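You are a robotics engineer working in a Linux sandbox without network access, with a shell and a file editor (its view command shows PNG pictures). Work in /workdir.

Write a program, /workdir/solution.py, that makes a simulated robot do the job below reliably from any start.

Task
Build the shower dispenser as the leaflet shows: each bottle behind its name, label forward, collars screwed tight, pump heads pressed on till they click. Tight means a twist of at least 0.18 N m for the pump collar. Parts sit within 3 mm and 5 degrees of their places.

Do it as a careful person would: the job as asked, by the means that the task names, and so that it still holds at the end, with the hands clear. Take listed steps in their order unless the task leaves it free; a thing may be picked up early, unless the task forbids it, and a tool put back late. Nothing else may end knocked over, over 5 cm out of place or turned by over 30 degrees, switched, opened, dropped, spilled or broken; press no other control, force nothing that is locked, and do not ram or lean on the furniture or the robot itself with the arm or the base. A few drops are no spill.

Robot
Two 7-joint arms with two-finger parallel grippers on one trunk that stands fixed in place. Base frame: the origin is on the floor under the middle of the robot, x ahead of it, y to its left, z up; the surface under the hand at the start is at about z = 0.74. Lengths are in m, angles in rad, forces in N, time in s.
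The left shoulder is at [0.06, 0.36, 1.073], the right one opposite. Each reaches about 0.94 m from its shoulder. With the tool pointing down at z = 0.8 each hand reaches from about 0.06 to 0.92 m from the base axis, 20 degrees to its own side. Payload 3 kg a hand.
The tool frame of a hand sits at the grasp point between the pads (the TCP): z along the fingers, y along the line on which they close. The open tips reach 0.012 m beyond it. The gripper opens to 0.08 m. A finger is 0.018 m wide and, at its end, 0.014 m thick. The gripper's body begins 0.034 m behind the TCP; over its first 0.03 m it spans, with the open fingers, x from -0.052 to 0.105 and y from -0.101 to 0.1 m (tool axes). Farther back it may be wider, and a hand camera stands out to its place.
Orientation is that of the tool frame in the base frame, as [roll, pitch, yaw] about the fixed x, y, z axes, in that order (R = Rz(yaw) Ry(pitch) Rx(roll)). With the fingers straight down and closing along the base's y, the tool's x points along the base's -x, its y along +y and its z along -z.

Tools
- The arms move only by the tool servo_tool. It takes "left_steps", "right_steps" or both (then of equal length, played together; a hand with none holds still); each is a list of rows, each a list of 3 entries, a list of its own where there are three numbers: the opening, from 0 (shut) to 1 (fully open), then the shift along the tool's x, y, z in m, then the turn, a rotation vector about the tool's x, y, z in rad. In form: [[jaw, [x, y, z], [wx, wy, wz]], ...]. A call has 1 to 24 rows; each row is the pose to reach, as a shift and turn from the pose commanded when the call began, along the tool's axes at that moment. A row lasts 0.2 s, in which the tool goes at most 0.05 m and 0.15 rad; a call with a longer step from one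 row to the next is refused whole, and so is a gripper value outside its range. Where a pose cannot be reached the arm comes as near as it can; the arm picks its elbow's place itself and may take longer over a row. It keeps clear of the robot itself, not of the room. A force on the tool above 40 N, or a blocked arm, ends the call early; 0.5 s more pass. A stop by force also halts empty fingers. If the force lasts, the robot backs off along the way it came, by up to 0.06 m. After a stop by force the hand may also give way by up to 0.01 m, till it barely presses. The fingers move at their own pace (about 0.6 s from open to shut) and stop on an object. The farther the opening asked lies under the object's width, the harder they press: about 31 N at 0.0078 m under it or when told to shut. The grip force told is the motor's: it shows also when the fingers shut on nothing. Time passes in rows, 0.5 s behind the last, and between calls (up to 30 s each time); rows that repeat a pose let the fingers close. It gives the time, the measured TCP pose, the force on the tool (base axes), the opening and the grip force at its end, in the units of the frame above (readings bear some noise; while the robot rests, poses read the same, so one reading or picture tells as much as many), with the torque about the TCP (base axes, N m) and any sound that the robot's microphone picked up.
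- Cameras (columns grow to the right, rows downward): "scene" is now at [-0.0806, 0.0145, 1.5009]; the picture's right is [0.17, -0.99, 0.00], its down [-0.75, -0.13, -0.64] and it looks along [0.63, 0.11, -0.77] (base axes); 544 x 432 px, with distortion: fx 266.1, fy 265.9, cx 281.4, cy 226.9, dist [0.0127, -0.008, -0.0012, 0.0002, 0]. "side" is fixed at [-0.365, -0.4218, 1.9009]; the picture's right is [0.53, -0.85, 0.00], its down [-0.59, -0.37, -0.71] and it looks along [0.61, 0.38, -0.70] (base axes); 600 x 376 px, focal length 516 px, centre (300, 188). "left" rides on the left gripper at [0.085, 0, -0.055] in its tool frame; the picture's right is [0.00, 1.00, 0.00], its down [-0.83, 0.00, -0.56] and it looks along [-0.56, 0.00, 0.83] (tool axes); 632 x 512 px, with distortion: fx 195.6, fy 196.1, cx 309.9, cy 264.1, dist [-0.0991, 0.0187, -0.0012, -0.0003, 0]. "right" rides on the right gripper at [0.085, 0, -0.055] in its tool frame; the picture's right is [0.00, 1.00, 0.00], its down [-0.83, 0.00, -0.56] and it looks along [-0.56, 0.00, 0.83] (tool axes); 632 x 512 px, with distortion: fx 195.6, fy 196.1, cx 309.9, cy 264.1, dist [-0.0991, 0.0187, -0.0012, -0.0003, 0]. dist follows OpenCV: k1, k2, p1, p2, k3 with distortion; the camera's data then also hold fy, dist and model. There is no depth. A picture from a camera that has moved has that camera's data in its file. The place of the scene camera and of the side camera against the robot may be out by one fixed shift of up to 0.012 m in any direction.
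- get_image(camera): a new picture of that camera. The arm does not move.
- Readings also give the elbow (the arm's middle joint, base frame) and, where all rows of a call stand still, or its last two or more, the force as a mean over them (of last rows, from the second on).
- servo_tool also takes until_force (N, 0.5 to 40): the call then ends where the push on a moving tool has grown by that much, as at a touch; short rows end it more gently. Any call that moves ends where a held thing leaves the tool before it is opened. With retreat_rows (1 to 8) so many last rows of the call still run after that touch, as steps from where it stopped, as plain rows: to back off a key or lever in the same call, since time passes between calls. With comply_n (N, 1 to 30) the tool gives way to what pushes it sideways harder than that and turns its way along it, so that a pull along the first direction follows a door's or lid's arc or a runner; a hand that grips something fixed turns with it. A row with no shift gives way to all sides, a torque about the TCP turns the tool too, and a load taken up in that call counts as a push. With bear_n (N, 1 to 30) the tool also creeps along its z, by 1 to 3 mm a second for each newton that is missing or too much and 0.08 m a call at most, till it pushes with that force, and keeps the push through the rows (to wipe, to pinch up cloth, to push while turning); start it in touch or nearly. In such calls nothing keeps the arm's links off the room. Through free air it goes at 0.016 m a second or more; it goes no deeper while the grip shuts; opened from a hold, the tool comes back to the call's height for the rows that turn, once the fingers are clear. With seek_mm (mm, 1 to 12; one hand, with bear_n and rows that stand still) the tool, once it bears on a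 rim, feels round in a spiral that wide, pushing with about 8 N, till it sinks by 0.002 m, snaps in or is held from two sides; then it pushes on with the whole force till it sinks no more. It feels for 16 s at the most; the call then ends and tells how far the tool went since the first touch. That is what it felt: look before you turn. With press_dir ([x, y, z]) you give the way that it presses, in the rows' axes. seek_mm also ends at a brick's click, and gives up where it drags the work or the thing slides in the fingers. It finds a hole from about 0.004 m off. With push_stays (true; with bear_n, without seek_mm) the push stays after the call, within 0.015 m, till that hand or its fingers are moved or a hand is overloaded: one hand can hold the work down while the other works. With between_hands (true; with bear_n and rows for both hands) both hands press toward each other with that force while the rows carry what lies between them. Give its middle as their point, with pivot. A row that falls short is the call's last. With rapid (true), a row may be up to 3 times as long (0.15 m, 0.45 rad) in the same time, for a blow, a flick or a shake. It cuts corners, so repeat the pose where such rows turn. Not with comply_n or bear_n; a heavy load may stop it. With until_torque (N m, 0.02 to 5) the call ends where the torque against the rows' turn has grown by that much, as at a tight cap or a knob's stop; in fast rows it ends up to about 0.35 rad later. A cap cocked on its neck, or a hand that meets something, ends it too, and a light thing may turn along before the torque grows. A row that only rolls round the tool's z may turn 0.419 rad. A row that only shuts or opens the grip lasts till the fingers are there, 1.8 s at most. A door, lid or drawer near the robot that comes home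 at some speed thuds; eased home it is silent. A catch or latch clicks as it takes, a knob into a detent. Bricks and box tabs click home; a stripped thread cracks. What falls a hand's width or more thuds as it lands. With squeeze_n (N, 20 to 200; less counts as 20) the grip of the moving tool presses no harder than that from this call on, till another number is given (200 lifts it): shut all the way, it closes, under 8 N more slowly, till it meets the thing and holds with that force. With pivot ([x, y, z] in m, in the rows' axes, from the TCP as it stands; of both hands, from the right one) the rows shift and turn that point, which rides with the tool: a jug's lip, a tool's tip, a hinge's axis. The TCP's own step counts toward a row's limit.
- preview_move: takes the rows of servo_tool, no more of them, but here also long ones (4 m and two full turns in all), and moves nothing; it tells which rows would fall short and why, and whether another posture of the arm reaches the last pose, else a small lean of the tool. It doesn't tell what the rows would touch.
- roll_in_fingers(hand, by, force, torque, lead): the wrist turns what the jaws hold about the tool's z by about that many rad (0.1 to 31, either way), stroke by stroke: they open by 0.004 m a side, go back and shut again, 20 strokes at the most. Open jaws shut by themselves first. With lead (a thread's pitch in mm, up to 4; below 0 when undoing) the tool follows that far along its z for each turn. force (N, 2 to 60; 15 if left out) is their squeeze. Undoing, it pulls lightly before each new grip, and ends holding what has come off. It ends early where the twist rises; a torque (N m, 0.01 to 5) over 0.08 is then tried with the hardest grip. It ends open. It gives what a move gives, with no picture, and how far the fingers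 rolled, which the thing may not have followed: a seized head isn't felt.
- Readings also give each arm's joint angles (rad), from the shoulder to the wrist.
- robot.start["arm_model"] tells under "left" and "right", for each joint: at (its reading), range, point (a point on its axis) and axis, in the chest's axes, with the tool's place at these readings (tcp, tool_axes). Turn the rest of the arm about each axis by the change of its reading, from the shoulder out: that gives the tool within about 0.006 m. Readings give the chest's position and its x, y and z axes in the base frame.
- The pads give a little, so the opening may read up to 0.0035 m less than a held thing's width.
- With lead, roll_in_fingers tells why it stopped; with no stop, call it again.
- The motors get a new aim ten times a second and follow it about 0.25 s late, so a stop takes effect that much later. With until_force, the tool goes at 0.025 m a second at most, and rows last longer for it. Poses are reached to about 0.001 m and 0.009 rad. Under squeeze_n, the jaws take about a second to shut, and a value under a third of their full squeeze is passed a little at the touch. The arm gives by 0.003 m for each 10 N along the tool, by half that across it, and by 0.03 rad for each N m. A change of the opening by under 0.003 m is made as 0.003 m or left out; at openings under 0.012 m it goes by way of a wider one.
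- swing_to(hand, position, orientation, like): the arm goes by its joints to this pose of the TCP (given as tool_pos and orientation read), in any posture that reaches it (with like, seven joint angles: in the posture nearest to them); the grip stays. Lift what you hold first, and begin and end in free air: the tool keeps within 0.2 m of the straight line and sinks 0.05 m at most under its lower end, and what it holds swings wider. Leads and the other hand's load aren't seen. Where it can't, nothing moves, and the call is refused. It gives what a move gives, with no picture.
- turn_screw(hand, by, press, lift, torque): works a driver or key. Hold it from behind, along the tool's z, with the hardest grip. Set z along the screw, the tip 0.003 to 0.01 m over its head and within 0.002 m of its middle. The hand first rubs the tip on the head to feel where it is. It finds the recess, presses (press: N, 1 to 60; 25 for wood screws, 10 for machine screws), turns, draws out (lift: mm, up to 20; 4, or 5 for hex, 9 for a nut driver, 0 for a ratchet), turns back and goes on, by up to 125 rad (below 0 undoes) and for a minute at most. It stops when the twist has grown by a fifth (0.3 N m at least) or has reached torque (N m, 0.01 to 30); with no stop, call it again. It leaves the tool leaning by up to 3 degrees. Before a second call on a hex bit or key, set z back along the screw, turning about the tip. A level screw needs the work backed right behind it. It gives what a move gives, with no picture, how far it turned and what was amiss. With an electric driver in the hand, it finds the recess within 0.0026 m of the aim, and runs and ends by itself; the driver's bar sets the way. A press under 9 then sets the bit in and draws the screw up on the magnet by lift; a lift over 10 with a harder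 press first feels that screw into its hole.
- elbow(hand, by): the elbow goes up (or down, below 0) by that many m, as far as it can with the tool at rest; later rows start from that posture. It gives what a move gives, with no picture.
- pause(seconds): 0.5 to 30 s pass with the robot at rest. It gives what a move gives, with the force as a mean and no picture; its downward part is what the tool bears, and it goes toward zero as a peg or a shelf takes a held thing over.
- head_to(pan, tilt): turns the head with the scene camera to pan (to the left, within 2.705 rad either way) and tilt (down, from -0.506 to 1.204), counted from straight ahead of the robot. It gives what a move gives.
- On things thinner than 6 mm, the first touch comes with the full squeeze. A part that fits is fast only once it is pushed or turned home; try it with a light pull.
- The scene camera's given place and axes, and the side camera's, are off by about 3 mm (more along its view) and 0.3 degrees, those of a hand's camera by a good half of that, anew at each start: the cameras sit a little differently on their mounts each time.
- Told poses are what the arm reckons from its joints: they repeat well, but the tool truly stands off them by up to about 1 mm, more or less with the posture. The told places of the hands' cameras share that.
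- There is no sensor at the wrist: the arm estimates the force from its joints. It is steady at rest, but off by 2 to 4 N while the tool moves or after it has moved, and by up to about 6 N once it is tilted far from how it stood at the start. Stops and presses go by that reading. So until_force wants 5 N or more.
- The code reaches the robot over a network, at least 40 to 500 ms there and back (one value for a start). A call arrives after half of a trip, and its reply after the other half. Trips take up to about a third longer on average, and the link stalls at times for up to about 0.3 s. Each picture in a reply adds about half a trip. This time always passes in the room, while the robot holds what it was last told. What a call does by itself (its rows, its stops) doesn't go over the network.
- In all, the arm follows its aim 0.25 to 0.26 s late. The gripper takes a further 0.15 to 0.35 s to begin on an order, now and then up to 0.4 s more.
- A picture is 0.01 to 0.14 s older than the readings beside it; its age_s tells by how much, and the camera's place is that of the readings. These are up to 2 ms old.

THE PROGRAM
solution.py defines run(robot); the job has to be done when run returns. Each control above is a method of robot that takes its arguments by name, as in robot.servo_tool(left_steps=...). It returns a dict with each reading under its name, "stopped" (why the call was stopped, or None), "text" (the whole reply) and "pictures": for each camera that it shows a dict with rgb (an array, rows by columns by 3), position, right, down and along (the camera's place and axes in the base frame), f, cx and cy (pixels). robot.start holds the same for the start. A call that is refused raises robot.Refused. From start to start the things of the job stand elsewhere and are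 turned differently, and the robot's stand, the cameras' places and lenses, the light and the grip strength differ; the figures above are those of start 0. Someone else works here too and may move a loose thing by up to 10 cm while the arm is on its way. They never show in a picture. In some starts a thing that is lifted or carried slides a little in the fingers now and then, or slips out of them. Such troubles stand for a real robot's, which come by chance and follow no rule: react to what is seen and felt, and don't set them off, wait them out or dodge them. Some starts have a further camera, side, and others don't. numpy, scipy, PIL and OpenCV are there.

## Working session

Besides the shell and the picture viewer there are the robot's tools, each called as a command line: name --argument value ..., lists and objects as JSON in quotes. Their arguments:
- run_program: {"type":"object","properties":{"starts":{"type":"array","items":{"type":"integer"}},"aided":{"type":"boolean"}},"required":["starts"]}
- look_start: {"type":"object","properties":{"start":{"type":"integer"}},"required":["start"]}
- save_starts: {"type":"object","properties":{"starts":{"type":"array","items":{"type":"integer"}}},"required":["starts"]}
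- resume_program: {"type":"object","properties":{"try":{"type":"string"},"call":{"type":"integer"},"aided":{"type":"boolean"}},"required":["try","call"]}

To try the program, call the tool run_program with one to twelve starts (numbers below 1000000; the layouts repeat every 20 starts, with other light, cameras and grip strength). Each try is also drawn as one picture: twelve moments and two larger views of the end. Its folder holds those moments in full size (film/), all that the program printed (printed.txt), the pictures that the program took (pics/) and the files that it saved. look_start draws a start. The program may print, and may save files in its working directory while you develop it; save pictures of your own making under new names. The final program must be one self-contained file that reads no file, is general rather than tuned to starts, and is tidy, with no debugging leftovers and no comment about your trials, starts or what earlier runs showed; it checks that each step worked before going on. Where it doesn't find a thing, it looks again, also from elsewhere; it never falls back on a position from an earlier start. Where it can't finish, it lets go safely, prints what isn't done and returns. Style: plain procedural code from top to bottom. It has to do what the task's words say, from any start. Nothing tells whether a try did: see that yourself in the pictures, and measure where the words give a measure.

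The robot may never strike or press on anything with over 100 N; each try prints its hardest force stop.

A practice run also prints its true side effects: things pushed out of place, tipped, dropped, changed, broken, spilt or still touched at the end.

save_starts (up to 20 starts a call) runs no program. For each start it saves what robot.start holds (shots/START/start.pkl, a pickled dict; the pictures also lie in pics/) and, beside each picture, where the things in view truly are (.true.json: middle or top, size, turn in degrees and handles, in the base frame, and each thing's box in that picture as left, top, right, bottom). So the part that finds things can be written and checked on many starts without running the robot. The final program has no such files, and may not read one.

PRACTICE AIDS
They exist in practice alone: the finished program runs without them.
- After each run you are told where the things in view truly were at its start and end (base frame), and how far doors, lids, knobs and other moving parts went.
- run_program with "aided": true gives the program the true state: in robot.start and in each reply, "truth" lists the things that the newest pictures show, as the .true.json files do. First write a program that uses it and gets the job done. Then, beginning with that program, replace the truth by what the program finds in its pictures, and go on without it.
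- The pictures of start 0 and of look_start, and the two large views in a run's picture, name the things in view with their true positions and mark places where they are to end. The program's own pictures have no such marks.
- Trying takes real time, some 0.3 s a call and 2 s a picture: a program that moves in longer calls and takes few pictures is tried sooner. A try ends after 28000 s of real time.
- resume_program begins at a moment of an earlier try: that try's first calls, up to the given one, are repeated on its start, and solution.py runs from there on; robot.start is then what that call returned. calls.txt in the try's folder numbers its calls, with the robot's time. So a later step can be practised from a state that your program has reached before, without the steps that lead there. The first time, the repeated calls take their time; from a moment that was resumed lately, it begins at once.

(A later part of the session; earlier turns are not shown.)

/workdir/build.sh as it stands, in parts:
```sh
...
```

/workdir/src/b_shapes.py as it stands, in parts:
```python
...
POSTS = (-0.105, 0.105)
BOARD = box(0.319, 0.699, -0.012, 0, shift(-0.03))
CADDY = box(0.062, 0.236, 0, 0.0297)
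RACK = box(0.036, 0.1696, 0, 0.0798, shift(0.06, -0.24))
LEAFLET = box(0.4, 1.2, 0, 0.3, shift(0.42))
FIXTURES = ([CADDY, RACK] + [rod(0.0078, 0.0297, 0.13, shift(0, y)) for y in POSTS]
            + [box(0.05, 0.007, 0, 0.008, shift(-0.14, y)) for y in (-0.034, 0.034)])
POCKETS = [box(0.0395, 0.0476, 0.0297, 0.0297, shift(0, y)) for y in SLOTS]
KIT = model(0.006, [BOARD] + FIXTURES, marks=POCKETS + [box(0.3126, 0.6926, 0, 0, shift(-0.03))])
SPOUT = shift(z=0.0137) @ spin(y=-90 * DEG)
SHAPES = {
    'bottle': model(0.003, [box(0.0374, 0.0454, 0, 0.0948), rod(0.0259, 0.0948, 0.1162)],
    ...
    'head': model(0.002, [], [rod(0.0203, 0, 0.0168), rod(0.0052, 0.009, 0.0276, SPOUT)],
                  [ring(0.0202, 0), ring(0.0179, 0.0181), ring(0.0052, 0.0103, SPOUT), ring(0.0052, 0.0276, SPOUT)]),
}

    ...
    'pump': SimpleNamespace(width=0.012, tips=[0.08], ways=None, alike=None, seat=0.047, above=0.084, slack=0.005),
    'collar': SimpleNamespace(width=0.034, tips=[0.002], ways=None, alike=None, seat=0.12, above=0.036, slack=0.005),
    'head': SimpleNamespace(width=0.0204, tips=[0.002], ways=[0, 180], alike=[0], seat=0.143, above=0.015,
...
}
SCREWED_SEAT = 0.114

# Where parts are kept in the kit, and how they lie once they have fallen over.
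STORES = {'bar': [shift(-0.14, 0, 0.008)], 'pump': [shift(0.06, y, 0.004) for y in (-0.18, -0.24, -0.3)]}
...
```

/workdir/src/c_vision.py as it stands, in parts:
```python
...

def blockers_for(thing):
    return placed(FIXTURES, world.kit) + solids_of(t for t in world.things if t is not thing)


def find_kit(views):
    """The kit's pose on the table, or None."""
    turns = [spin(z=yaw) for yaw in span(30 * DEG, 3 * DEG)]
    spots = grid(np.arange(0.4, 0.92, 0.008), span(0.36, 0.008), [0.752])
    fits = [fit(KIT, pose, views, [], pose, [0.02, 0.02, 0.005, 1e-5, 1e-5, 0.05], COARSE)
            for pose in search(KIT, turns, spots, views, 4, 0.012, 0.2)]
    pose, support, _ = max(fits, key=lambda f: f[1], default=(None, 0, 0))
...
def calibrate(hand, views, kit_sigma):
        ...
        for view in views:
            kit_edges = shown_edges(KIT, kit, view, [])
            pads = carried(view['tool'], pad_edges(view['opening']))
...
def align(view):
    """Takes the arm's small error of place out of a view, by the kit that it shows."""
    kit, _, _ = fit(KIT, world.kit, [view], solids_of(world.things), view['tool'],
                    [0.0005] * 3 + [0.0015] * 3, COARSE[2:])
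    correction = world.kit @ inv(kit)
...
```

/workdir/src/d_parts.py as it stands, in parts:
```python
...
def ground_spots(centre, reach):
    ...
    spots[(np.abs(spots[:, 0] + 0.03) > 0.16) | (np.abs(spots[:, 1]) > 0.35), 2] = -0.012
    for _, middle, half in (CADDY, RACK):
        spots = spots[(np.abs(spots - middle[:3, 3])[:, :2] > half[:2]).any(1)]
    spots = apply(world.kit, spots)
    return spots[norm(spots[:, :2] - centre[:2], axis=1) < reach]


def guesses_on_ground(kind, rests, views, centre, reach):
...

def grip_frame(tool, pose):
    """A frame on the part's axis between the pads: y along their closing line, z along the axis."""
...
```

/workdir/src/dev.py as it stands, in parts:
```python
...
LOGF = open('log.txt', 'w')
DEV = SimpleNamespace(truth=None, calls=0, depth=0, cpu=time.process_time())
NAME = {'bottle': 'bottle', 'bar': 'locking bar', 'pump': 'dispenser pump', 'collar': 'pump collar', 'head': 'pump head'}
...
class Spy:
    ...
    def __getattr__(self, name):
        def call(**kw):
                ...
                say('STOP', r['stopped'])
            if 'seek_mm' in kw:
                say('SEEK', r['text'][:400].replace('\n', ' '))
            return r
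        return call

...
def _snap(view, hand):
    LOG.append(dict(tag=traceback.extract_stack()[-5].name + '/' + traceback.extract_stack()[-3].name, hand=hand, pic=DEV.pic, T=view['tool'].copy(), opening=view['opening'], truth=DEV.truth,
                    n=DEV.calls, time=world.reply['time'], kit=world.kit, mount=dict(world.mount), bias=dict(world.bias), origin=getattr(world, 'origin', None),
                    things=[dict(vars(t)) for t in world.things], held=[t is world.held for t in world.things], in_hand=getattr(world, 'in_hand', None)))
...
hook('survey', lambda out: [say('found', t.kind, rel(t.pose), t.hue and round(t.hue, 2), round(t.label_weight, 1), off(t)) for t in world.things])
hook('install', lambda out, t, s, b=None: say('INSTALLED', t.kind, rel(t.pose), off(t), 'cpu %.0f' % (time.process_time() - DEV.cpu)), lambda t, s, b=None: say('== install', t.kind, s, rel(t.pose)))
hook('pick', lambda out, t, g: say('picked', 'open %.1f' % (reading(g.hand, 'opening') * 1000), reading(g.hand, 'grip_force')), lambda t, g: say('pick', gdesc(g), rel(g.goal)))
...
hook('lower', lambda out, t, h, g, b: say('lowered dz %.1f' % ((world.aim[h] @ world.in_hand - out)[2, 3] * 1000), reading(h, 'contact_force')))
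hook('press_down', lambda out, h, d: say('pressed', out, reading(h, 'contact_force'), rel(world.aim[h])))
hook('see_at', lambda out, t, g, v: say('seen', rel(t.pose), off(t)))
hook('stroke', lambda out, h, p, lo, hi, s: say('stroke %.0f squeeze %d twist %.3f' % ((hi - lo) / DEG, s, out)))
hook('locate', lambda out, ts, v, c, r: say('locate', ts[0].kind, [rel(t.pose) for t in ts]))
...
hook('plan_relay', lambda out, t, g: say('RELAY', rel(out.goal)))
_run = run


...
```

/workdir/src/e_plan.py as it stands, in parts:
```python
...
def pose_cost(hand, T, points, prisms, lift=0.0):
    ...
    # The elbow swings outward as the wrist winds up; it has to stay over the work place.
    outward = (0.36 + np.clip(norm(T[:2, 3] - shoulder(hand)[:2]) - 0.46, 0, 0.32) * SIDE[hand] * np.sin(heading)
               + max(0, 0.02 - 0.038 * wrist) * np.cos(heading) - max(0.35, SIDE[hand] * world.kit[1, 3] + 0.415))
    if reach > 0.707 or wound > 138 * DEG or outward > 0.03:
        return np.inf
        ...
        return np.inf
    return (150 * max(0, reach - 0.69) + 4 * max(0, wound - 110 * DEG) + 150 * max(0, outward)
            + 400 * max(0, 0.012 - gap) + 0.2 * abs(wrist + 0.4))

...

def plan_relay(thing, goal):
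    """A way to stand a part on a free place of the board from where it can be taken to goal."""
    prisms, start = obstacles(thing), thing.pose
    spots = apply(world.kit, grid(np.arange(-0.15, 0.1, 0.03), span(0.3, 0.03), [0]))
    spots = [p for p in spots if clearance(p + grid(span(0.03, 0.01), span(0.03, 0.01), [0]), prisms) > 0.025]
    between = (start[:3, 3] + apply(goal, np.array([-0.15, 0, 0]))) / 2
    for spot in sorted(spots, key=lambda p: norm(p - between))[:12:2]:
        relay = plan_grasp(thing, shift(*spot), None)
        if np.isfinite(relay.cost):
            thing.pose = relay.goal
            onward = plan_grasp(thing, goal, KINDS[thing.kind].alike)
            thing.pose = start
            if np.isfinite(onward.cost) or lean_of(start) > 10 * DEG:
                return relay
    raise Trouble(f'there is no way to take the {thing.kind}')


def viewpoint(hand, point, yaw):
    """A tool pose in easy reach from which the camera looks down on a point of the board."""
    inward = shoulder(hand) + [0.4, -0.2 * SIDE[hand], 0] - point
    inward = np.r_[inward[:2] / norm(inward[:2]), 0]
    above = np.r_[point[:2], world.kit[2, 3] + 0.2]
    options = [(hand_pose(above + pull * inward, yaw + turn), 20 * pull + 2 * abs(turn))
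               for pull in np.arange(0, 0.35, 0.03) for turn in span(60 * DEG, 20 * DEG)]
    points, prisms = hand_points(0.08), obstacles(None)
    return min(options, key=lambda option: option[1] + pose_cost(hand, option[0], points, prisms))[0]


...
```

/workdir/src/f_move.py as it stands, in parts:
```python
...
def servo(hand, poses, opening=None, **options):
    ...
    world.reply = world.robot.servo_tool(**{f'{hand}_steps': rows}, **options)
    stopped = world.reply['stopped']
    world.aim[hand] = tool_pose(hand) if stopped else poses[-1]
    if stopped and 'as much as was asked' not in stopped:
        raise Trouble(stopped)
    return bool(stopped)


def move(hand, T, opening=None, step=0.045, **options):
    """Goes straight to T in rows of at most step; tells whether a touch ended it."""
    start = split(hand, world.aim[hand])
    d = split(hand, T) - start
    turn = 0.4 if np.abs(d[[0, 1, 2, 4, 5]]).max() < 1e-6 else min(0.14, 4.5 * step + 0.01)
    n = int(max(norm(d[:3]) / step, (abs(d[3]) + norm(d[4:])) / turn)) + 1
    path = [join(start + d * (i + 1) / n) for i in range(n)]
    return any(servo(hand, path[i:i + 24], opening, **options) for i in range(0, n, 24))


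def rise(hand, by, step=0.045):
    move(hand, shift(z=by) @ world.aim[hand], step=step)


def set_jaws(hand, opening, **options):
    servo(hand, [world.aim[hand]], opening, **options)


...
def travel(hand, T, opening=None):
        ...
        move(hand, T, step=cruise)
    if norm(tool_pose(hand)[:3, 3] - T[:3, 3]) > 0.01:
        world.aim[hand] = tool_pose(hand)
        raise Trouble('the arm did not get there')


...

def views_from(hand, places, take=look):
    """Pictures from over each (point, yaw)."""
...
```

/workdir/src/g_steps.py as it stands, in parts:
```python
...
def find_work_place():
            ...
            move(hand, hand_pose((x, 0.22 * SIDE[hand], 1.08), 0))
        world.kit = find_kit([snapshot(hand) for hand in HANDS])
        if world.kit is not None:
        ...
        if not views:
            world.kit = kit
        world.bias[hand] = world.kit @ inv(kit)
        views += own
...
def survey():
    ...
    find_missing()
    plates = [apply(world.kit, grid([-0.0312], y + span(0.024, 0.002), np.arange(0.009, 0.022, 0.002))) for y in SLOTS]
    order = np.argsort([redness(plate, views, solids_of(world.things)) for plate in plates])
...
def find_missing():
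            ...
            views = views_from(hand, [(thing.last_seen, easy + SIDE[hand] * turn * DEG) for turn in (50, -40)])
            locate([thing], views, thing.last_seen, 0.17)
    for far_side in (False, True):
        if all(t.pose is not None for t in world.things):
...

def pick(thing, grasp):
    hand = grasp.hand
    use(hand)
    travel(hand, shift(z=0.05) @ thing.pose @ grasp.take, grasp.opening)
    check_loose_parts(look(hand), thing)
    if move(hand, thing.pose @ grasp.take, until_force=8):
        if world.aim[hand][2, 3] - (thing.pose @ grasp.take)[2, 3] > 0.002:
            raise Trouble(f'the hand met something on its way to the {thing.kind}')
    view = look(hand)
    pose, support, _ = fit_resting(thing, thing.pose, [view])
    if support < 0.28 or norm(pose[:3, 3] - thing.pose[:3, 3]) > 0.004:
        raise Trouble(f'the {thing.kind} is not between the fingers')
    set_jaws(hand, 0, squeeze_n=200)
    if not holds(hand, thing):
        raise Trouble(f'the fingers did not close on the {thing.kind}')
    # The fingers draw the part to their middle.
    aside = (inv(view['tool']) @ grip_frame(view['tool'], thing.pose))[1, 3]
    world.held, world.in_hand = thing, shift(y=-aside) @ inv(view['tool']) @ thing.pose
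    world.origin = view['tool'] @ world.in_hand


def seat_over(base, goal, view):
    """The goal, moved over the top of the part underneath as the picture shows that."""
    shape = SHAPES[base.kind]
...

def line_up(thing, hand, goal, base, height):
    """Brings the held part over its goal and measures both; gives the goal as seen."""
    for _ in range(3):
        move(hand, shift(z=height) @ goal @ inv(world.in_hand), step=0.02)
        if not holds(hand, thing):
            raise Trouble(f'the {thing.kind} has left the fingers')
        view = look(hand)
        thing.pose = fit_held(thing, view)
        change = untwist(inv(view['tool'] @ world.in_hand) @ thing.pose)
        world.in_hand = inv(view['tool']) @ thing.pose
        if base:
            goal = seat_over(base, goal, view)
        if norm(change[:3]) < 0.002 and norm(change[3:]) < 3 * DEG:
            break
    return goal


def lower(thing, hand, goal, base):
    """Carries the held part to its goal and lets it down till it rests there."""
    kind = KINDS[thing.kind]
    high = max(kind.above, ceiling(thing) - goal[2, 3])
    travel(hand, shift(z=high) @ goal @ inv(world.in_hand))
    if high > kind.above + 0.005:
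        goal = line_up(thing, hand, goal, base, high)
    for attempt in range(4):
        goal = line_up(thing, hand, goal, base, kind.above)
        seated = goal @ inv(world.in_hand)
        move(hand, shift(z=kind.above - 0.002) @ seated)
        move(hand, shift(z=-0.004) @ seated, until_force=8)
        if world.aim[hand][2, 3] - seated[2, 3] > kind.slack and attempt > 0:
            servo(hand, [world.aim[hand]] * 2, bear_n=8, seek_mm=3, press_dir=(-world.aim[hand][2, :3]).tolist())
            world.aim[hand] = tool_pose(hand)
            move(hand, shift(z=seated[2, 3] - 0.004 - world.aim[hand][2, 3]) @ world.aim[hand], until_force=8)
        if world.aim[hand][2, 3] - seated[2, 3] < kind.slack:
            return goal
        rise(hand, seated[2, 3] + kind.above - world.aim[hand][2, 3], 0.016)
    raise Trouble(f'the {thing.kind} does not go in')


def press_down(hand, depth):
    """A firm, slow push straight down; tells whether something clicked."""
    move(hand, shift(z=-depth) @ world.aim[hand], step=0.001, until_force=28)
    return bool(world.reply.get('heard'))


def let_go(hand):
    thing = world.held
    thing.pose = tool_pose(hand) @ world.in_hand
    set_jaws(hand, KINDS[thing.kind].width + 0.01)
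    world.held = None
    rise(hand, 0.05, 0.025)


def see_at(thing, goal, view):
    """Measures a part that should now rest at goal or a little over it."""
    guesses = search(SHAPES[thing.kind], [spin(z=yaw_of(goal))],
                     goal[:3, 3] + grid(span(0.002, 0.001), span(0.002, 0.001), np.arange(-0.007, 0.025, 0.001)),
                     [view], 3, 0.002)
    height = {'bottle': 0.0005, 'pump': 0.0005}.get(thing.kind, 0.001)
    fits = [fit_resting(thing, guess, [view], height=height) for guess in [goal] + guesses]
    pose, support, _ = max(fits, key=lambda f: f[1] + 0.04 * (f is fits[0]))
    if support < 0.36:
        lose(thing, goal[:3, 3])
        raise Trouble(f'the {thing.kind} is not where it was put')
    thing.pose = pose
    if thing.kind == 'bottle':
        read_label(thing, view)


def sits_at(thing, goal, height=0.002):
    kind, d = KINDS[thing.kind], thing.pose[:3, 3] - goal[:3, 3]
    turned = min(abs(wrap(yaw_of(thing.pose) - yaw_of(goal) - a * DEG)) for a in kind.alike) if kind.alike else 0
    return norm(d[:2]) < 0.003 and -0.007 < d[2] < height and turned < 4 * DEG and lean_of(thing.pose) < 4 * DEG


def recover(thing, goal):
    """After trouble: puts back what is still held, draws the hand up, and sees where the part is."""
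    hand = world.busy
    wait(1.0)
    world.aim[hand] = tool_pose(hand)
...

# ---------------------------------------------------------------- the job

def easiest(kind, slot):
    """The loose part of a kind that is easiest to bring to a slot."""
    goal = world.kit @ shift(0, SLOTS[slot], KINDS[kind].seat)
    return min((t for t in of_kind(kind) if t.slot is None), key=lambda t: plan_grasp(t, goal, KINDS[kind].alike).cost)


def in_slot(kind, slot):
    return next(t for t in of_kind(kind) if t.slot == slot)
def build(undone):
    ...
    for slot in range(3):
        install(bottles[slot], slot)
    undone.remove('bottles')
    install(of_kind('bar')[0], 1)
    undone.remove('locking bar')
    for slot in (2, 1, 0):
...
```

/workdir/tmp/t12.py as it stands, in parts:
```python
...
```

```bash
cd /workdir; cp -r src tmp/src_v1; python3 - <<'EOF'
def sub(f,a,b):
    s=open(f).read(); assert s.count(a)==1,(f,a,s.count(a)); open(f,'w').write(s.replace(a,b))
def between(f,a,b,new):
    s=open(f).read(); i=s.index(a); j=s.index(b,i) if b else len(s); open(f,'w').write(s[:i]+new+s[j:])
B,C,D,E,F,G=['src/'+n+'.py' for n in('b_shapes','c_vision','d_parts','e_plan','f_move','g_steps')]
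between(B,"BOARD = box","SPOUT =",'''RACK = box(0.036, 0.1696, 0, 0.0798, shift(0.06, -0.24))
FIXTURES = [RACK] + [box(0.05, 0.007, 0, 0.008, shift(-0.14, y)) for y in (-0.034, 0.034)]
LEAFLET = box(0.4, 1.2, 0, 0.3, shift(0.42))
BOARD = model(0.006, [box(0.319, 0.699, -0.012, 0, shift(-0.03))] + FIXTURES,
              marks=[box(0.3126, 0.6926, 0, 0, shift(-0.03))])
CADDY = model(0.006, [box(0.062, 0.236, 0, 0.0297)] + [rod(0.0078, 0.0297, 0.13, shift(0, y)) for y in POSTS],
              marks=[box(0.0395, 0.0476, 0.0297, 0.0297, shift(0, y)) for y in SLOTS])
''')
sub(B,"ring(0.0179, 0.0181), ring(0.0052, 0.0103, SPOUT), ring(0.0052, 0.0276, SPOUT)]","ring(0.0179, 0.0181),\n                   ring(0.0052, 0.0103, SPOUT), ring(0.0052, 0.0276, SPOUT)]")
sub(B,"above=0.036, slack=0.005","above=0.036, slack=0.02")
sub(B,"SCREWED_SEAT = 0.114\n","SCREWED_SEAT = 0.114\nPITCH = 0.003\n")
sub(C,'''def blockers_for(thing):
    return placed(FIXTURES, world.kit) + solids_of(t for t in world.things if t is not thing)
''','''def blockers_for(thing):
    return (placed(FIXTURES, world.kit) + placed(CADDY['solids'], world.caddy)
            + solids_of(t for t in world.things if t is not thing))


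def kit_model(caddy=np.eye(4)):
    """The board with the caddy at the given pose on it."""
    return dict(BOARD, solids=BOARD['solids'] + placed(CADDY['solids'], caddy),
                edges=np.vstack([BOARD['edges'], carried(caddy, CADDY['edges'])]))
''')
sub(C,"fit(KIT, pose, views, []","fit(kit_model(), pose, views, []")
sub(C,"search(KIT,","search(kit_model(),")
sub(C,"shown_edges(KIT, kit","shown_edges(kit_model(), kit")
sub(C,"fit(KIT, world.kit, [view], solids_of(world.things), view['tool'],\n                    [0.0005]","fit(kit_model(inv(world.kit) @ world.caddy), world.kit, [view], solids_of(world.things),\n                    view['tool'], [0.0005]")
open(C,'a').write('''

def follow_caddy(view):
    """Measures the caddy, which stands loose on the board, and moves along what sits in it.
    Gives that move, or None if the picture doesn't show the caddy."""
    inside = [t for t in world.things if t.slot is not None]
    shape = dict(CADDY, solids=CADDY['solids'] + placed(solids_of(inside), inv(world.caddy)))
    blockers = placed(FIXTURES, world.kit) + solids_of(t for t in world.things if t.slot is None)
    pose, support, _ = fit(shape, world.caddy, [view], blockers, world.caddy, [0.0004] * 2 + [1e-5] * 3 + [0.005])
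    if support < 0.35:
        turns = [spin(z=yaw_of(world.caddy) + yaw) for yaw in span(45 * DEG, 3 * DEG)]
        spots = apply(world.caddy, grid(span(0.12, 0.003), span(0.12, 0.003), [0]))
        pose, support, _ = max((fit(shape, guess, [view], blockers, guess, [0.004] * 2 + [1e-5] * 3 + [0.05], COARSE)
                                for guess in [pose] + search(shape, turns, spots, [view], 5, 0.01)),
                               key=lambda f: f[1])
        if support < 0.35:
            return None
    change, world.caddy = pose @ inv(world.caddy), pose
    for thing in inside:
        thing.pose = change @ thing.pose
    return change
''')
sub(D,'''    for _, middle, half in (CADDY, RACK):
        spots = spots[(np.abs(spots - middle[:3, 3])[:, :2] > half[:2]).any(1)]
    spots = apply(world.kit, spots)
''','''    spots = apply(world.kit, spots)
    for _, middle, half in placed([RACK], world.kit) + placed(CADDY['solids'], world.caddy):
        spots = spots[(np.abs(apply(inv(middle), spots))[:, :2] > half[:2]).any(1)]
''')
sub(D,'''def grip_frame(tool, pose):''','''def fit_seated(thing, seat, views):
    """The pose and support of a part that should rest on its seat, or has stuck on its way there."""
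    spots = seat[:3, 3] + grid(span(0.002, 0.001), span(0.002, 0.001), np.arange(-0.007, 0.025, 0.001))
    guesses = search(SHAPES[thing.kind], [shift(*-seat[:3, 3]) @ seat], spots, views, 3, 0.002)
    height = {'bottle': 0.0005, 'pump': 0.0005}.get(thing.kind, 0.001)
    fits = [fit_resting(thing, guess, views, height=height) for guess in [seat] + guesses]
    return max(fits, key=lambda f: f[1] + 0.04 * (f is fits[0]))[:2]


def grip_frame(tool, pose):''')
between(E,"    outward = (0.36","    if reach >",'''    elbow = (0.36 + np.clip(norm(T[:2, 3] - shoulder(hand)[:2]) - 0.46, 0, 0.32) * SIDE[hand] * np.sin(heading)
             + max(0, 0.02 - 0.038 * wrist) * np.cos(heading))
    room = SIDE[hand] * world.kit[1, 3] + 0.415
    outward = elbow - max(0.35, room)
''')
sub(E,"            + 400 * max(0, 0.012 - gap) + 0.2","            + 30 * max(0, elbow - room) + 400 * max(0, 0.012 - gap) + 0.2")
open(E,'a').write('''

def plan_press(point):
    """The hand and the pose with which the shut fingers come straight down on a point most easily."""
    points, prisms = hand_points(0), obstacles(None)
    cost, hand, yaw = min((pose_cost(hand, hand_pose(point, yaw), points, prisms, 0.04) + abs(yaw)
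                           + 0.7 * (hand != world.busy), hand, yaw)
                          for hand in HANDS for yaw in span(60 * DEG, 15 * DEG))
    if np.isinf(cost):
        raise Trouble('a pump head is out of reach')
    return hand, hand_pose(point, yaw)
''')
between(F,"    stopped = world.reply['stopped']","def rise",'''    stopped = world.reply['stopped']
    short = any('out of reach' in name for name in world.reply)
    world.aim[hand] = tool_pose(hand) if stopped or short else poses[-1]
    if stopped and 'asked' not in stopped:
        raise Trouble(stopped)
    miss = untwist(inv(world.aim[hand]) @ poses[-1])
    if not stopped and (norm(miss[:3]) > 0.008 or norm(miss[3:]) > 0.06):
        raise Trouble('the arm does not reach')
    return bool(stopped)


def move(hand, T, opening=None, step=0.045, **options):
    """Goes straight to T in rows of at most step; tells whether a touch ended it."""
    while True:
        start = split(hand, world.aim[hand])
        d = split(hand, T) - start
        turn = 0.4 if np.abs(d[[0, 1, 2, 4, 5]]).max() < 1e-6 else min(0.14, 4.5 * step + 0.01)
        n = int(max(norm(d[:3]) / step, (abs(d[3]) + norm(d[4:])) / turn)) + 1
        touched = servo(hand, [join(start + d * (i + 1) / n) for i in range(min(n, 24))], opening, **options)
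        if touched or n <= 24:
            return touched


''')
sub(F,'''    if norm(tool_pose(hand)[:3, 3] - T[:3, 3]) > 0.01:
        world.aim[hand] = tool_pose(hand)
        raise Trouble('the arm did not get there')
''','')
sub(F,'''def views_from(''','''def look_at_caddy(hand):
    """A picture from over the caddy, and how the caddy has shifted since it was last seen."""
    for _ in range(2):
        view = look(hand)
        change = follow_caddy(view)
        if change is not None:
            return view, change
        rise(hand, 0.04, 0.016)
    raise Trouble('the caddy is not to be seen')


def views_from(''')
sub(G,"        world.kit = find_kit([snapshot(hand) for hand in HANDS])","        world.kit = world.caddy = find_kit([snapshot(hand) for hand in HANDS])")
sub(G,"            world.kit = kit\n","            world.kit = world.caddy = kit\n")
sub(G,"plates = [apply(world.kit, grid([-0.0312], y + span(0.024, 0.002), np.arange(0.009, 0.022, 0.002))) for y in SLOTS]","plates = [apply(world.caddy, grid([-0.0312], y + span(0.024, 0.002), np.arange(0.009, 0.022, 0.002)))\n              for y in SLOTS]")
sub(G,'''            locate([thing], views, thing.last_seen, 0.17)
''','''            if thing.seat is not None:
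                pose, support = fit_seated(thing, thing.seat, views)
                thing.pose = pose if support > SURE else None
            locate([thing], views, thing.last_seen, 0.17)
''')
between(G,"def pick(","def seat_over",'''def pick(thing, grasp):
    hand = grasp.hand
    use(hand)
    travel(hand, shift(z=0.05) @ thing.pose @ grasp.take, grasp.opening)
    above = look(hand)
    check_loose_parts(above, thing)
    if move(hand, thing.pose @ grasp.take, until_force=8):
        if world.aim[hand][2, 3] - (thing.pose @ grasp.take)[2, 3] > 0.002:
            raise Trouble(f'the hand met something on its way to the {thing.kind}')
    view = snapshot(hand)
    pose, _, _ = fit_resting(thing, thing.pose, [above, view], height=0.0005)
    if fit_resting(thing, pose, [view], FINE[-1:])[1] < 0.28 or norm((pose - thing.pose)[:3, 3]) > 0.004:
        raise Trouble(f'the {thing.kind} is not between the fingers')
    set_jaws(hand, 0, squeeze_n=200)
    if not holds(hand, thing):
        raise Trouble(f'the fingers did not close on the {thing.kind}')
    # The fingers draw the part to their middle.
    aside = (inv(view['tool']) @ grip_frame(view['tool'], pose))[1, 3]
    world.held, world.in_hand = thing, shift(y=-aside) @ inv(view['tool']) @ pose
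    world.origin = thing.pose = view['tool'] @ world.in_hand


''')
between(G,"def line_up(","def press_down",'''def line_up(thing, hand, goal, base, height):
    """Brings the held part over its goal and measures both; gives the goal as seen."""
    for _ in range(3):
        move(hand, shift(z=height) @ goal @ inv(world.in_hand), step=0.02)
        if not holds(hand, thing):
            raise Trouble(f'the {thing.kind} has left the fingers')
        view, shifted = look_at_caddy(hand) if thing.seat is not None else (look(hand), np.eye(4))
        if norm((shifted @ goal - goal)[:3, 3]) > 0.01:
            raise Trouble('the caddy has been moved')
        goal = shifted @ goal
        thing.pose = fit_held(thing, view)
        change = untwist(inv(view['tool'] @ world.in_hand) @ thing.pose)
        world.in_hand = inv(view['tool']) @ thing.pose
        if base:
            goal = seat_over(base, goal, view)
        if norm(change[:3]) < 0.002 and norm(change[3:]) < 3 * DEG:
            break
    return goal


def lower(thing, hand, goal, base):
    """Carries the held part to its goal and lets it down till it rests there.
    Where it catches on a rim, it tries again a little to each side."""
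    kind = KINDS[thing.kind]
    high = max(kind.above, ceiling(thing) - goal[2, 3])
    travel(hand, shift(z=high) @ goal @ inv(world.in_hand))
    if high > kind.above + 0.005:
        goal = line_up(thing, hand, goal, base, high)
    for aside in 0.0012 * np.array([(0, 0), (-1, 0), (1, 0), (0, -1), (0, 1)]):
        goal = line_up(thing, hand, goal, base, kind.above)
        seated = shift(*world.aim[hand][:2, :2] @ aside) @ goal @ inv(world.in_hand)
        move(hand, shift(z=kind.above - 0.002) @ seated)
        move(hand, shift(z=-0.004) @ seated, until_force=8)
        if world.aim[hand][2, 3] - seated[2, 3] < kind.slack:
            return goal
        rise(hand, seated[2, 3] + kind.above - world.aim[hand][2, 3], 0.016)
    raise Trouble(f'the {thing.kind} does not go in')


''')
between(G,"def press_down","# ---------------------------------------------------------------- the job",'''def press_down(hand, depth):
    """A firm, slow push straight down."""
    move(hand, shift(z=-depth) @ world.aim[hand], step=0.001, until_force=28)


def let_go(hand):
    thing = world.held
    thing.pose = tool_pose(hand) @ world.in_hand
    set_jaws(hand, KINDS[thing.kind].width + 0.01)
    world.held = None
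    rise(hand, 0.05, 0.025)


def see_at(thing, seat, view):
    """Measures a part that should now rest at seat or a little over it."""
    thing.pose, support = fit_seated(thing, seat, [view])
    if support < 0.36:
        lose(thing, seat[:3, 3])
        raise Trouble(f'the {thing.kind} is not where it was put')
    if thing.kind == 'bottle':
        read_label(thing, view)


def seat_of(kind, slot):
    return world.caddy @ shift(0, SLOTS[slot], KINDS[kind].seat)


def is_near(thing, goal, height):
    d = thing.pose[:3, 3] - goal[:3, 3]
    return norm(d[:2]) < 0.0035 and -0.007 < d[2] < height


def faces(thing, goal):
    alike = KINDS[thing.kind].alike
    turned = min(abs(wrap(yaw_of(thing.pose) - yaw_of(goal) - a * DEG)) for a in alike) if alike else 0
    return turned < 3.5 * DEG and lean_of(thing.pose) < 4 * DEG


def regain():
    """After trouble: puts back what is still held, and looks for what is missing."""
    hand, thing = world.busy, world.held
    wait(1.0)
    world.aim[hand] = tool_pose(hand)
    if thing and holds(hand, thing):
        back = world.origin @ inv(world.in_hand)
        travel(hand, shift(z=KINDS[thing.kind].above) @ back)
        move(hand, shift(z=-0.002) @ back, until_force=8)
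        let_go(hand)
    elif thing:
        world.held = None
        lose(thing, world.aim[hand][:3, 3])
    if world.opening[hand] == 0:
        set_jaws(hand, reading(hand, 'opening') + 0.01)
    find_missing()


def persist(step, *arguments):
    """Repeats a step till it tells that it is done, clearing up after any trouble."""
    trouble = None
    for _ in range(9):
        try:
            if trouble:
                regain()
            trouble = None
            if step(*arguments):
                return
        except Trouble as error:
            trouble = error
    raise Trouble(trouble or 'a part does not come to sit in its place')


def bring(thing, slot, base):
    """Takes a part to its seat, or to a place from which it can be taken there."""
    thing.seat = seat_of(thing.kind, slot)
    grasp = plan_grasp(thing, thing.seat, KINDS[thing.kind].alike)
    if np.isinf(grasp.cost):
        grasp, thing.seat, base = plan_relay(thing, thing.seat), None, None
    pick(thing, grasp)
    goal = lower(thing, grasp.hand, grasp.goal, base)
    if thing.kind == 'head' and base:
        press_down(grasp.hand, 0.02)
    let_go(grasp.hand)
    see_at(thing, goal, look(grasp.hand))


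def install(thing, slot, base=None):
    """One try at putting a part in its place; tells whether it sits there."""
    def sits():
        seat = seat_of(thing.kind, slot)
        return is_near(thing, seat, 0.002) and faces(thing, seat)

    if thing.kind == 'head':
        if not is_near(thing, seat_of('head', slot), 0.012):
            bring(thing, slot, base)
        if is_near(thing, seat_of('head', slot), 0.012):
            press_home(thing)
    elif not sits():
        bring(thing, slot, base)
    if sits():
        thing.slot = slot
    return thing.slot is not None


def press_home(head):
    """Turns the spout of a head on its stem to the front, and presses on the head's top with the
    shut fingers: that clicks it if it hasn't clicked yet, and sets it straight."""
    goal = shift(*head.pose[:3, 3]) @ spin(z=yaw_of(world.caddy))
    if not faces(head, goal):
        grasp = plan_grasp(head, goal, [0])
        if np.isinf(grasp.cost):
            raise Trouble('there is no way to turn a pump head')
        pick(head, grasp)
        move(grasp.hand, shift(*(head.pose - goal)[:3, 3]) @ goal @ inv(world.in_hand), step=0.01)
        let_go(grasp.hand)
    hand, touch = plan_press(goal[:3, 3] + [0, 0, 0.034])
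    use(hand)
    travel(hand, touch, 0)
    press_down(hand, 0.024)
    move(hand, shift(z=0.025) @ touch)
    set_jaws(hand, 0.04)
    see_at(head, goal, look(hand))


# ---------------------------------------------------------------- screwing

def stroke(hand, point, low, high, squeeze):
    """One turn of the collar to the right, ended gently; gives the twist that it then holds against."""
    move(hand, hand_pose(point, high), 0.042)
    set_jaws(hand, 0, squeeze_n=squeeze)
    if not 0.029 < reading(hand, 'opening') < 0.037:
        raise Trouble('the fingers did not close on the collar')
    sink = 0.0005 + PITCH * (high - low) / (2 * np.pi)
    move(hand, hand_pose(point - [0, 0, sink], low + 8 * DEG), until_torque=0.28)
    servo(hand, [world.aim[hand] @ spin(z=turn * DEG) for turn in (4, 8)])
    gripping = reading(hand, 'wrist_torque')[2]
    set_jaws(hand, 0.042, squeeze_n=200)
    return gripping - reading(hand, 'wrist_torque')[2]


def screw(collar):
    """Turns a collar down till two strokes in a row show well over the twist that is asked;
    tells whether it is then down on its neck."""
    hand, low, high = plan_strokes(collar)
    use(hand)
    height = world.kit[2, 3] + 0.13
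    travel(hand, hand_pose((*collar.pose[:2, 3], height + 0.045), high), 0.046)
    view, _ = look_at_caddy(hand)
    see_at(collar, collar.pose, view)
    point = np.r_[collar.pose[:2, 3], height]
    move(hand, hand_pose(point + [0, 0, 0.035], high), step=0.02)
    if move(hand, hand_pose(point, high), until_force=8) and world.aim[hand][2, 3] > height + 0.002:
        raise Trouble('the hand met something on its way to the collar')
    twists = [0, 0]
    while min(twists[-2:]) < 0.22:
        if (len(twists) - 6) * (high - low) > 1000 * DEG:
            raise Trouble('a collar does not get tight')
        twists.append(stroke(hand, point, low, high, 25 + 2 * sum(t > 0.13 for t in twists)))
    rise(hand, 0.045)
    view, _ = look_at_caddy(hand)
    seat = shift(*collar.pose[:2, 3], world.kit[2, 3] + SCREWED_SEAT)
    see_at(collar, seat, view)
    return is_near(collar, seat, 0.002)


''')
between(G,"def easiest","def in_slot",'''def easiest(kind, slot):
    """The loose part of a kind that is easiest to bring to a slot."""
    return min((t for t in of_kind(kind) if t.slot is None),
               key=lambda t: plan_grasp(t, seat_of(kind, slot), KINDS[kind].alike).cost)


''')
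s=open(G).read()
s=s.replace("        install(bottles[slot], slot)","        persist(install, bottles[slot], slot)").replace("    install(of_kind('bar')[0], 1)","    persist(install, of_kind('bar')[0], 1)").replace("install(easiest(","persist(install, easiest(").replace("        screw(in_slot('collar', slot))","        persist(screw, in_slot('collar', slot))")
s=s.replace("last_seen=None, slot=None, hue=None,\n                                               label_weight=0.0)","last_seen=None, seat=None, slot=None,\n                                               hue=None, label_weight=0.0)")
open(G,'w').write(s)
V='src/dev.py'
sub(V,"            if 'seek_mm' in kw:\n                say('SEEK', r['text'][:400].replace('\\n', ' '))\n","""            for k in r:
                if not k.startswith(('left_', 'right_', 'chest', 'head ', 'stopped', 'time', 'text', 'truth', 'pictures', 'taken', 'heard')) and 'allow a turn' not in k:
                    say('NOTE', k, str(r[k])[:100])
            if 'until_torque' in kw and r['stopped']:
                DEV.tq = r['stopped'][11:17]
""")
sub(V,"say('stroke %.0f squeeze %d twist %.3f' % ((hi - lo) / DEG, s, out))","(say('stroke %.0f squeeze %d twist %.2f' % ((hi - lo) / DEG, s, out), DEV.tq), setattr(DEV, 'tq', ''))")
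sub(V,"depth=0,","depth=0, tq='',")
sub(V,"say('pressed', out, reading","say('pressed', reading")
sub(V,"say('INSTALLED', t.kind,","say('INSTALLED' if out else 'NOT YET', t.kind,")
sub(V,"kit=world.kit,","kit=world.kit, caddy=getattr(world, 'caddy', None),")
sub(V,"_run = run\n","""_fit = fit
def fit(*a, **k):
    out = _fit(*a, **k)
    DEV.fit = out
    return out
hook('follow_caddy', lambda out, v: say('caddy', rel(world.caddy), '%.2f %.2f %.2f' % (yaw_of(inv(world.kit) @ world.caddy) / DEG, *DEV.fit[1:]), 'LOST' if out is None else ''))
hook('fit_seated', lambda out, t, s, v: setattr(DEV, 'sup', out[1]))
_run = run
""")
sub(V,"say('seen', rel(t.pose), off(t))","say('seen', rel(t.pose), '%.2f' % DEV.sup, off(t))")
sub('tmp/resume.py',"('kit','mount'","('kit','caddy','mount'")
sub('tmp/resume.py',"kit=S['kit'],","kit=S['kit'],caddy=S['kit'] if S['caddy'] is None else S['caddy'],")
sub('tmp/resume.py',"SimpleNamespace(**t)","SimpleNamespace(**{'seat':None,**t})")
sub('tmp/h.py',"world.kit=e['kit'];","world.kit=e['kit']; world.caddy=e.get('caddy',e['kit']);")
sub('tmp/t12.py',"world.kit=shift(","world.kit=world.caddy=shift(")
EOF
./build.sh dev; cd tmp; cat > q.py <<'EOF'
from t12 import *
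layout(0)
for t in world.things: print(t.kind,(inv(world.kit)@t.pose)[:3,3]*1000,'%.0f'%(yaw_of(t.pose)/DEG))
for t in world.things:
    if t.kind!='head': t.pose=None
for t in of_kind('head'):
    t0=time.time(); g=plan_grasp(t,seat_of('head',0),[0]); print(desc(t,g),time.time()-t0)
t=min(of_kind('head'),key=lambda t:t.pose[1,3])
for o in of_kind('head'):
    if o is not t: o.pose=None
print(desc(t,plan_grasp(t,seat_of('head',0),[0])))
P=obstacles(t)
for way in (0,180):
  for tilt in (-30,-15,0,15,30):
    T=t.pose@hold_pose(.002,way*DEG,tilt*DEG); print(way,tilt,pose_cost('right',T,hand_points(.036),P,.17),clearance(apply(T,hand_points(.036)),P),(split('right',T)[3]-bearing('right',T[:3,3]))/DEG)
EOF
python3 q.py
```

```text
1503 solution.py
bar [-140.    0.    8.] 0
bottle [-26. 239.   0.] -10
pump [  60. -180.    4.] 0
bottle [ 60. 180.   0.] 0
pump [  60. -240.    4.] 0
bottle [ 42. 288.   0.] 178
pump [  60. -300.    4.] 0
collar [ -30. -175.    0.] 0
head [-115.5 -175.     0. ] 0
collar [ -30. -241.    0.] 0
head [-115.5 -241.     0. ] 0
collar [ -30. -307.    0.] 0
head [-100.13 -288.63    0.  ] -147
r1 0.0074634552001953125
r7t5 0.16013503074645996
NONE 0.1958608627319336
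NONE
0 -30 inf 0.013307236227903432 189.74601800917972
0 -15 inf 0.02244866164164662 189.77282435601293
0 0 inf 0.03 189.8017540190896
0 15 inf 0.03 189.83085377776396
0 30 inf 0.03 189.85812484886898
180 -30 inf 0.03 9.858124848868986
180 -15 inf 0.03 9.830853777763949
180 0 inf 0.03 9.801754019089605
180 15 inf 0.03 9.772824356012919
180 30 inf 0.03 9.746018009179695
```

View /workdir/start0/pics/000_side.png

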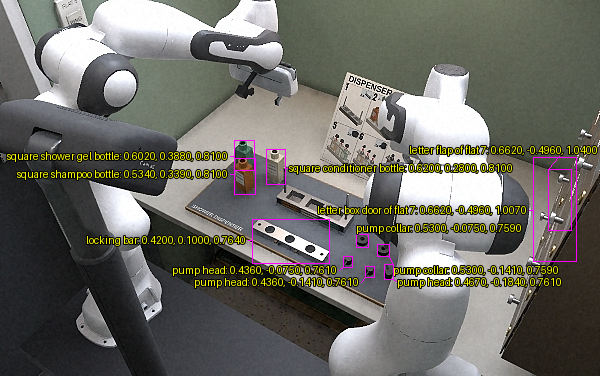

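```bash
cd /workdir/tmp; cat > q.py <<'EOF'
from h import *
# elbow data: compare with the formula
X=[]
for run in ['014_start1','014_start2']+[os.path.basename(os.path.dirname(f)) for f in sorted(glob.glob('/workdir/runs/013*/log.pkl'))]:
    A=load(run); K=kit_true(A)
    for e in A:
        if 'call' in e and 'time' in e['r'] and e['r']['time']>15:
          for h in HANDS:
            r=e['r']; T=shift(*r[h+'_tool_pos']); T[:3,:3]=Rotation.from_euler('xyz',r[h+'_orientation']).as_matrix()
            if T[2,3]>1.0: continue
            hd=bearing(h,T[:3,3]); w=SIDE[h]*(split(h,T)[3]-hd); rr=norm(T[:2,3]-shoulder(h)[:2])
            el=np.array(r[h+'_elbow'])-shoulder(h); u=np.array([np.cos(hd),np.sin(hd)])
            X.append((rr,w,el[:2]@u,SIDE[h]*(u[0]*el[1]-u[1]*el[0]),el[2],h=='left',SIDE[h]*(r[h+'_elbow'][1]-K[1,3]),r[h+'_elbow'][0]-K[0,3]))
X=np.array(X)
import matplotlib; matplotlib.use('Agg'); import matplotlib.pyplot as plt
f,a=plt.subplots(1,3,figsize=(15,5))
a[0].scatter(X[:,0],X[:,2],c=X[:,1],s=4); a[0].plot([.4,.46,.78,.85],[0,0,.32,.32],'r')
a[1].scatter(X[:,1]/DEG,X[:,3],c=X[:,0],s=4); w=np.linspace(-3,1.5); a[1].plot(w/DEG,np.maximum(0,.02-.038*w),'r')
a[2].scatter(X[:,7],X[:,6],c=X[:,5],s=4)
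plt.tight_layout(); plt.savefig('a.png',dpi=80)
EOF
python3 q.py 2>&1 | tail -2
```

```text
    ^^^^^^^^^^^^^^^^^
ModuleNotFoundError: No module named 'matplotlib'
```

```bash
cd /workdir/tmp; python3 - <<'EOF'
s=open('q.py').read(); s=s[:s.index('import matplotlib')]
s+='''
print('rows r, cols wrist deg: forward / outward (mm)')
ws=[-170,-140,-110,-80,-50,-20,10,40,70]
print('     ',*['%11d'%w for w in ws])
for r in np.arange(.38,.86,.05):
    out=[]
    for w in ws:
        m=(abs(X[:,0]-r)<.025)&(abs(X[:,1]/DEG-w)<15)
        out.append('%4.0f/%3.0f..%3.0f'%(np.median(X[m,2])*1000,X[m,3].min()*1000,X[m,3].max()*1000) if m.any() else ' '*13)
    print('%.2f'%r,*out)
R=X[X[:,5]==0]
for x in np.arange(-.65,-.2,.05):
    m=abs(R[:,7]-x)<.025
    if m.any(): print('right elbow rel x %.2f max out %.3f'%(x,R[m,6].max()))
'''
open('q.py','w').write(s)
EOF
python3 q.py
```

```text
rows r, cols wrist deg: forward / outward (mm)
             -170        -140        -110         -80         -50         -20          10          40          70
0.38                                                                                      124/-34.. 45                            
0.43                                            140/-33.. 30                              154/-34.. 17  154/-33.. 13              
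0.48   93/  0..  0                               95/ -3.. 10  135/ -5..  8  165/-24..  5  174/-16.. 21  181/-24.. 14  144/-26..  3
0.53                119/  7..  7  170/ 12.. 13  132/  2.. 37  159/ -0.. 63  152/-11.. 22  171/-21.. 11  149/-14.. 24              
0.58  171/ 26.. 71  177/-23.. 60  191/ 10.. 60  146/ -3.. 26  180/ -5.. 54  180/-16.. 38  178/-40.. 33  167/-18.. 24  194/ -8.. 18
0.63                219/ 11.. 74  217/-14.. 87  189/ 12.. 29  218/ -9.. 79  215/ -3.. 51  220/-19.. 36  193/-39.. 23  198/ 16.. 21
0.68  237/ 77.. 99  248/ 42.. 81  257/ 52.. 84  238/ 39.. 40  246/ -0.. 79  244/  2.. 59  251/  1.. 43  240/-15.. 23  249/-28..  7
0.73  268/ 79.. 82  286/ 58.. 78  278/ 54.. 81  253/ 31.. 48  286/ 22.. 56  268/ 11.. 55  278/  8.. 36  268/-18.. 23  290/-12..  9
0.78  301/ 35.. 81  296/ 32.. 65  301/ 30.. 64  296/ 30.. 32  297/ 10.. 58  294/  9.. 72  301/  2.. 24  295/-27.. 29  302/-11.. -4
0.83                                                                        301/ 22.. 48  298/ 14.. 17  300/-28.. -0              
right elbow rel x -0.55 max out 0.387
right elbow rel x -0.50 max out 0.480
right elbow rel x -0.45 max out 0.459
right elbow rel x -0.40 max out 0.481
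right elbow rel x -0.35 max out 0.480
right elbow rel x -0.30 max out 0.475
right elbow rel x -0.25 max out 0.358
```

```bash
cd /workdir; cat > tmp/ed.py <<'EOF'
def sub(f,a,b):
    s=open(f).read(); assert s.count(a)==1,(f,a,s.count(a)); open(f,'w').write(s.replace(a,b))
def between(f,a,b,new):
    s=open(f).read(); i=s.index(a); j=s.index(b,i) if b else len(s); open(f,'w').write(s[:i]+new+s[j:])
A,B,C,D,E,F,G=['/workdir/src/'+n+'.py' for n in('a_base','b_shapes','c_vision','d_parts','e_plan','f_move','g_steps')]
V='/workdir/src/dev.py'
EOF
cd tmp; python3 - <<'EOF'
from ed import *
between(E,"    elbow = (0.36","    if reach >",'''    ahead = np.interp(norm(T[:2, 3] - shoulder(hand)[:2]), (0.5, 0.8), (0.12, 0.29))
    elbow = 0.36 + ahead * SIDE[hand] * np.sin(heading) + max(0, 0.02 - 0.033 * wrist) * np.cos(heading)
    room = SIDE[hand] * world.kit[1, 3] + 0.415
''')
sub(E,"or outward > 0.03:","or elbow > max(0.35, room + 0.03):")
sub(E,''' + 150 * max(0, outward)
            + 30 * max(0, elbow - room) + 400''',''' + 50 * max(0, elbow - room)
            + 400''')
between(E,"def plan_relay","def viewpoint",'''def plan_relay(thing, goal):
    """The easiest way to stand a part on a free place, turned such that it can be taken on to goal."""
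    alike, prisms, start = KINDS[thing.kind].alike, obstacles(thing), thing.pose
    if thing.kind in STORES:
        places = [world.kit @ store for store in STORES[thing.kind] if not overlaps(thing, world.kit @ store)]
    else:
        spots = apply(world.kit, grid(np.arange(-0.15, 0.1, 0.03), span(0.3, 0.03), [0]))
        spots = [p for p in spots if clearance(p + grid(span(0.03, 0.01), span(0.03, 0.01), [0]), prisms) > 0.025]
        between = (start[:3, 3] + apply(goal, np.array([-0.15, 0, 0]))) / 2
        places = [shift(*spot) @ spin(z=yaw_of(goal) + turn)
                  for spot in sorted(spots, key=lambda p: norm(p - between))[:12:2]
                  for turn in span(120 * DEG * bool(alike), 40 * DEG)]
    best = SimpleNamespace(cost=np.inf)
    for place in places:
        thing.pose = place
        onward = plan_grasp(thing, goal, alike).cost
        thing.pose = start
        if onward < best.cost:
            relay = plan_grasp(thing, place, alike)
            relay.cost += onward
            best = min(best, relay, key=lambda grasp: grasp.cost)
    if np.isinf(best.cost):
        raise Trouble(f'there is no way to take the {thing.kind}')
    return best


''')
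sub('t12.py',"out.append(desc(t,g)); t.pose=goal","out.append(desc(t,g) if np.isfinite(g.cost) else 'RELAY:'+desc(t,plan_relay(t,goal))); t.pose=goal")
sub('t12.py',"            if k=='collar':","            if k=='head': h,T=plan_press(in_slot(k,slot).pose[:3,3]+[0,0,.034]); out[-1]+='/'+h[0]; world.busy=h\n            if k=='collar':")
sub('t12.py',"out.append(desc(t,g) if","world.busy=getattr(g,'hand','right'); out.append(desc(t,g) if")
sub('t12.py',"print(s,len(world.things),","print(s,world.kit[:2,3],")
EOF
python3 t12.py
```

```text
0 [0.56 0.1 ] l1 l0 l0 r2 | r0 r0 r1 | r3t5/r125 r3t5/r200 r2/r125 | r2/r r5t5/r r4/r 7s
1 [0.61 0.15] l0 l0 l0 r2 | r2t10 r1 r2 | r4t10/l120 r4t5/r200 r4/r120 | r3t10/l r3/r r4/r 13s
2 [0.76 0.05] l2t10 l1t5 l0 l3 | r3t25 r2t15 r1t5 | r4t20/l120 r6t10/l200 r2t10/r120 | r4t25/l r3t15/l r2t5/r 21s
3 [0.71 0.  ] l1t5 l0 l0 l3 | r1t5 r0 r0 | r2t5/r125 r3t5/r200 r2t10/r120 | r2t5/l r1/r r1/r 8s
4 [0.76 0.  ] l2t15 l1t5 l1 l3t5 | r2t15 r1t5 r0 | r3t15/l125 r3t5/r200 r2t10/r125 | r3t15/l r2t5/r r1/r 10s
5 [0.61 0.05] l1 l1 l0 r2 | r0 r0 r0 | r3t5/r120 r2t10/r200 r5t10/r125 | r1/r r1/r r1/r 18s
6 [0.61 0.05] l2 l0 l1 r2 | r0 r0 r0 | r2t10/r120 r3t5/r200 r2t10/r125 | r1/r r1/r r3/r 7s
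7 [0.66 0.  ] l1 l0 l0 l3 | r0 r0 r0 | r1/r120 r3t5/r200 r2t10/r120 | r1/r r1/r r2/r 8s
8 [0.66 0.  ] l2 l0 l0 l3 | r0 r0 r0 | r1/r120 r3t5/r200 r2t10/r120 | r1/r r1/r r2/r 8s
9 [ 0.56 -0.05] l2 l0 l0 l2 | r0 r0 r0 | r2t10/r125 r3/r200 r1/r120 | r1/r r2/r r2/r 7s
10 [0.66 0.15] l0 l1 l0 l3 | r3t20 r2t10 r2 | r5t20/l125 r3t5/l200 r4t5/r125 | r4t25/l r5t5/l r5/r 15s
11 [0.66 0.1 ] l1 l0 l0 r2 | r1t10 r0 r1 | r4t10/l125 r3/r200 r1/r125 | r2t10/l r1/r r2/r 7s
12 [0.61 0.05] l0 l0 l0 r2 | r0 r0 r0 | r1/r120 r4t5/r200 r2t10/r125 | r1/r r2/r r1/r 13s
13 [0.71 0.05] l1 l0 l0 r3 | r2t10 r1t5 r0 | r2t10/l120 r3t5/r200 r2t10/r125 | r3t10/l r1/r r2/r 8s
14 [0.61 0.05] l0 l0 l2 r2 | r0 r0 r0 | r1/r120 r6t5/r200 r1/r125 | r1/r r2/r r2/r 20s
15 [0.66 0.05] l0 l0 l0 r2 | r0 r0 r0 | r1/r125 r2t10/r200 r4t20/r120 | r1/r r1/r r1/r 11s
16 [0.71 0.1 ] l1 l0 l0 l3 | r2t20 r1t10 r1 | r5t20/l125 r3t5/l200 r10t25a/r120 | r4t25/l r3t10/l r2/r 28s
17 [0.61 0.  ] l0 l0 l0 l2 | r0 r0 r0 | r1/r125 r3t5/r200 r1/r125 | r1/r r2/r r1/r 15s
18 [ 0.61 -0.05] l2 l0 l0 l2 | r0 r0 r0 | r1/r120 r3t5/r200 r2t10/r120 | r1/r r1/r r2/r 7s
19 [0.61 0.15] l1 l0 l0 r2 | r2t10 r1 r2 | r6t10/l120 r8t5a/r200 r3t10/r120 | r3t10/l r3/r r4/r 25s
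```

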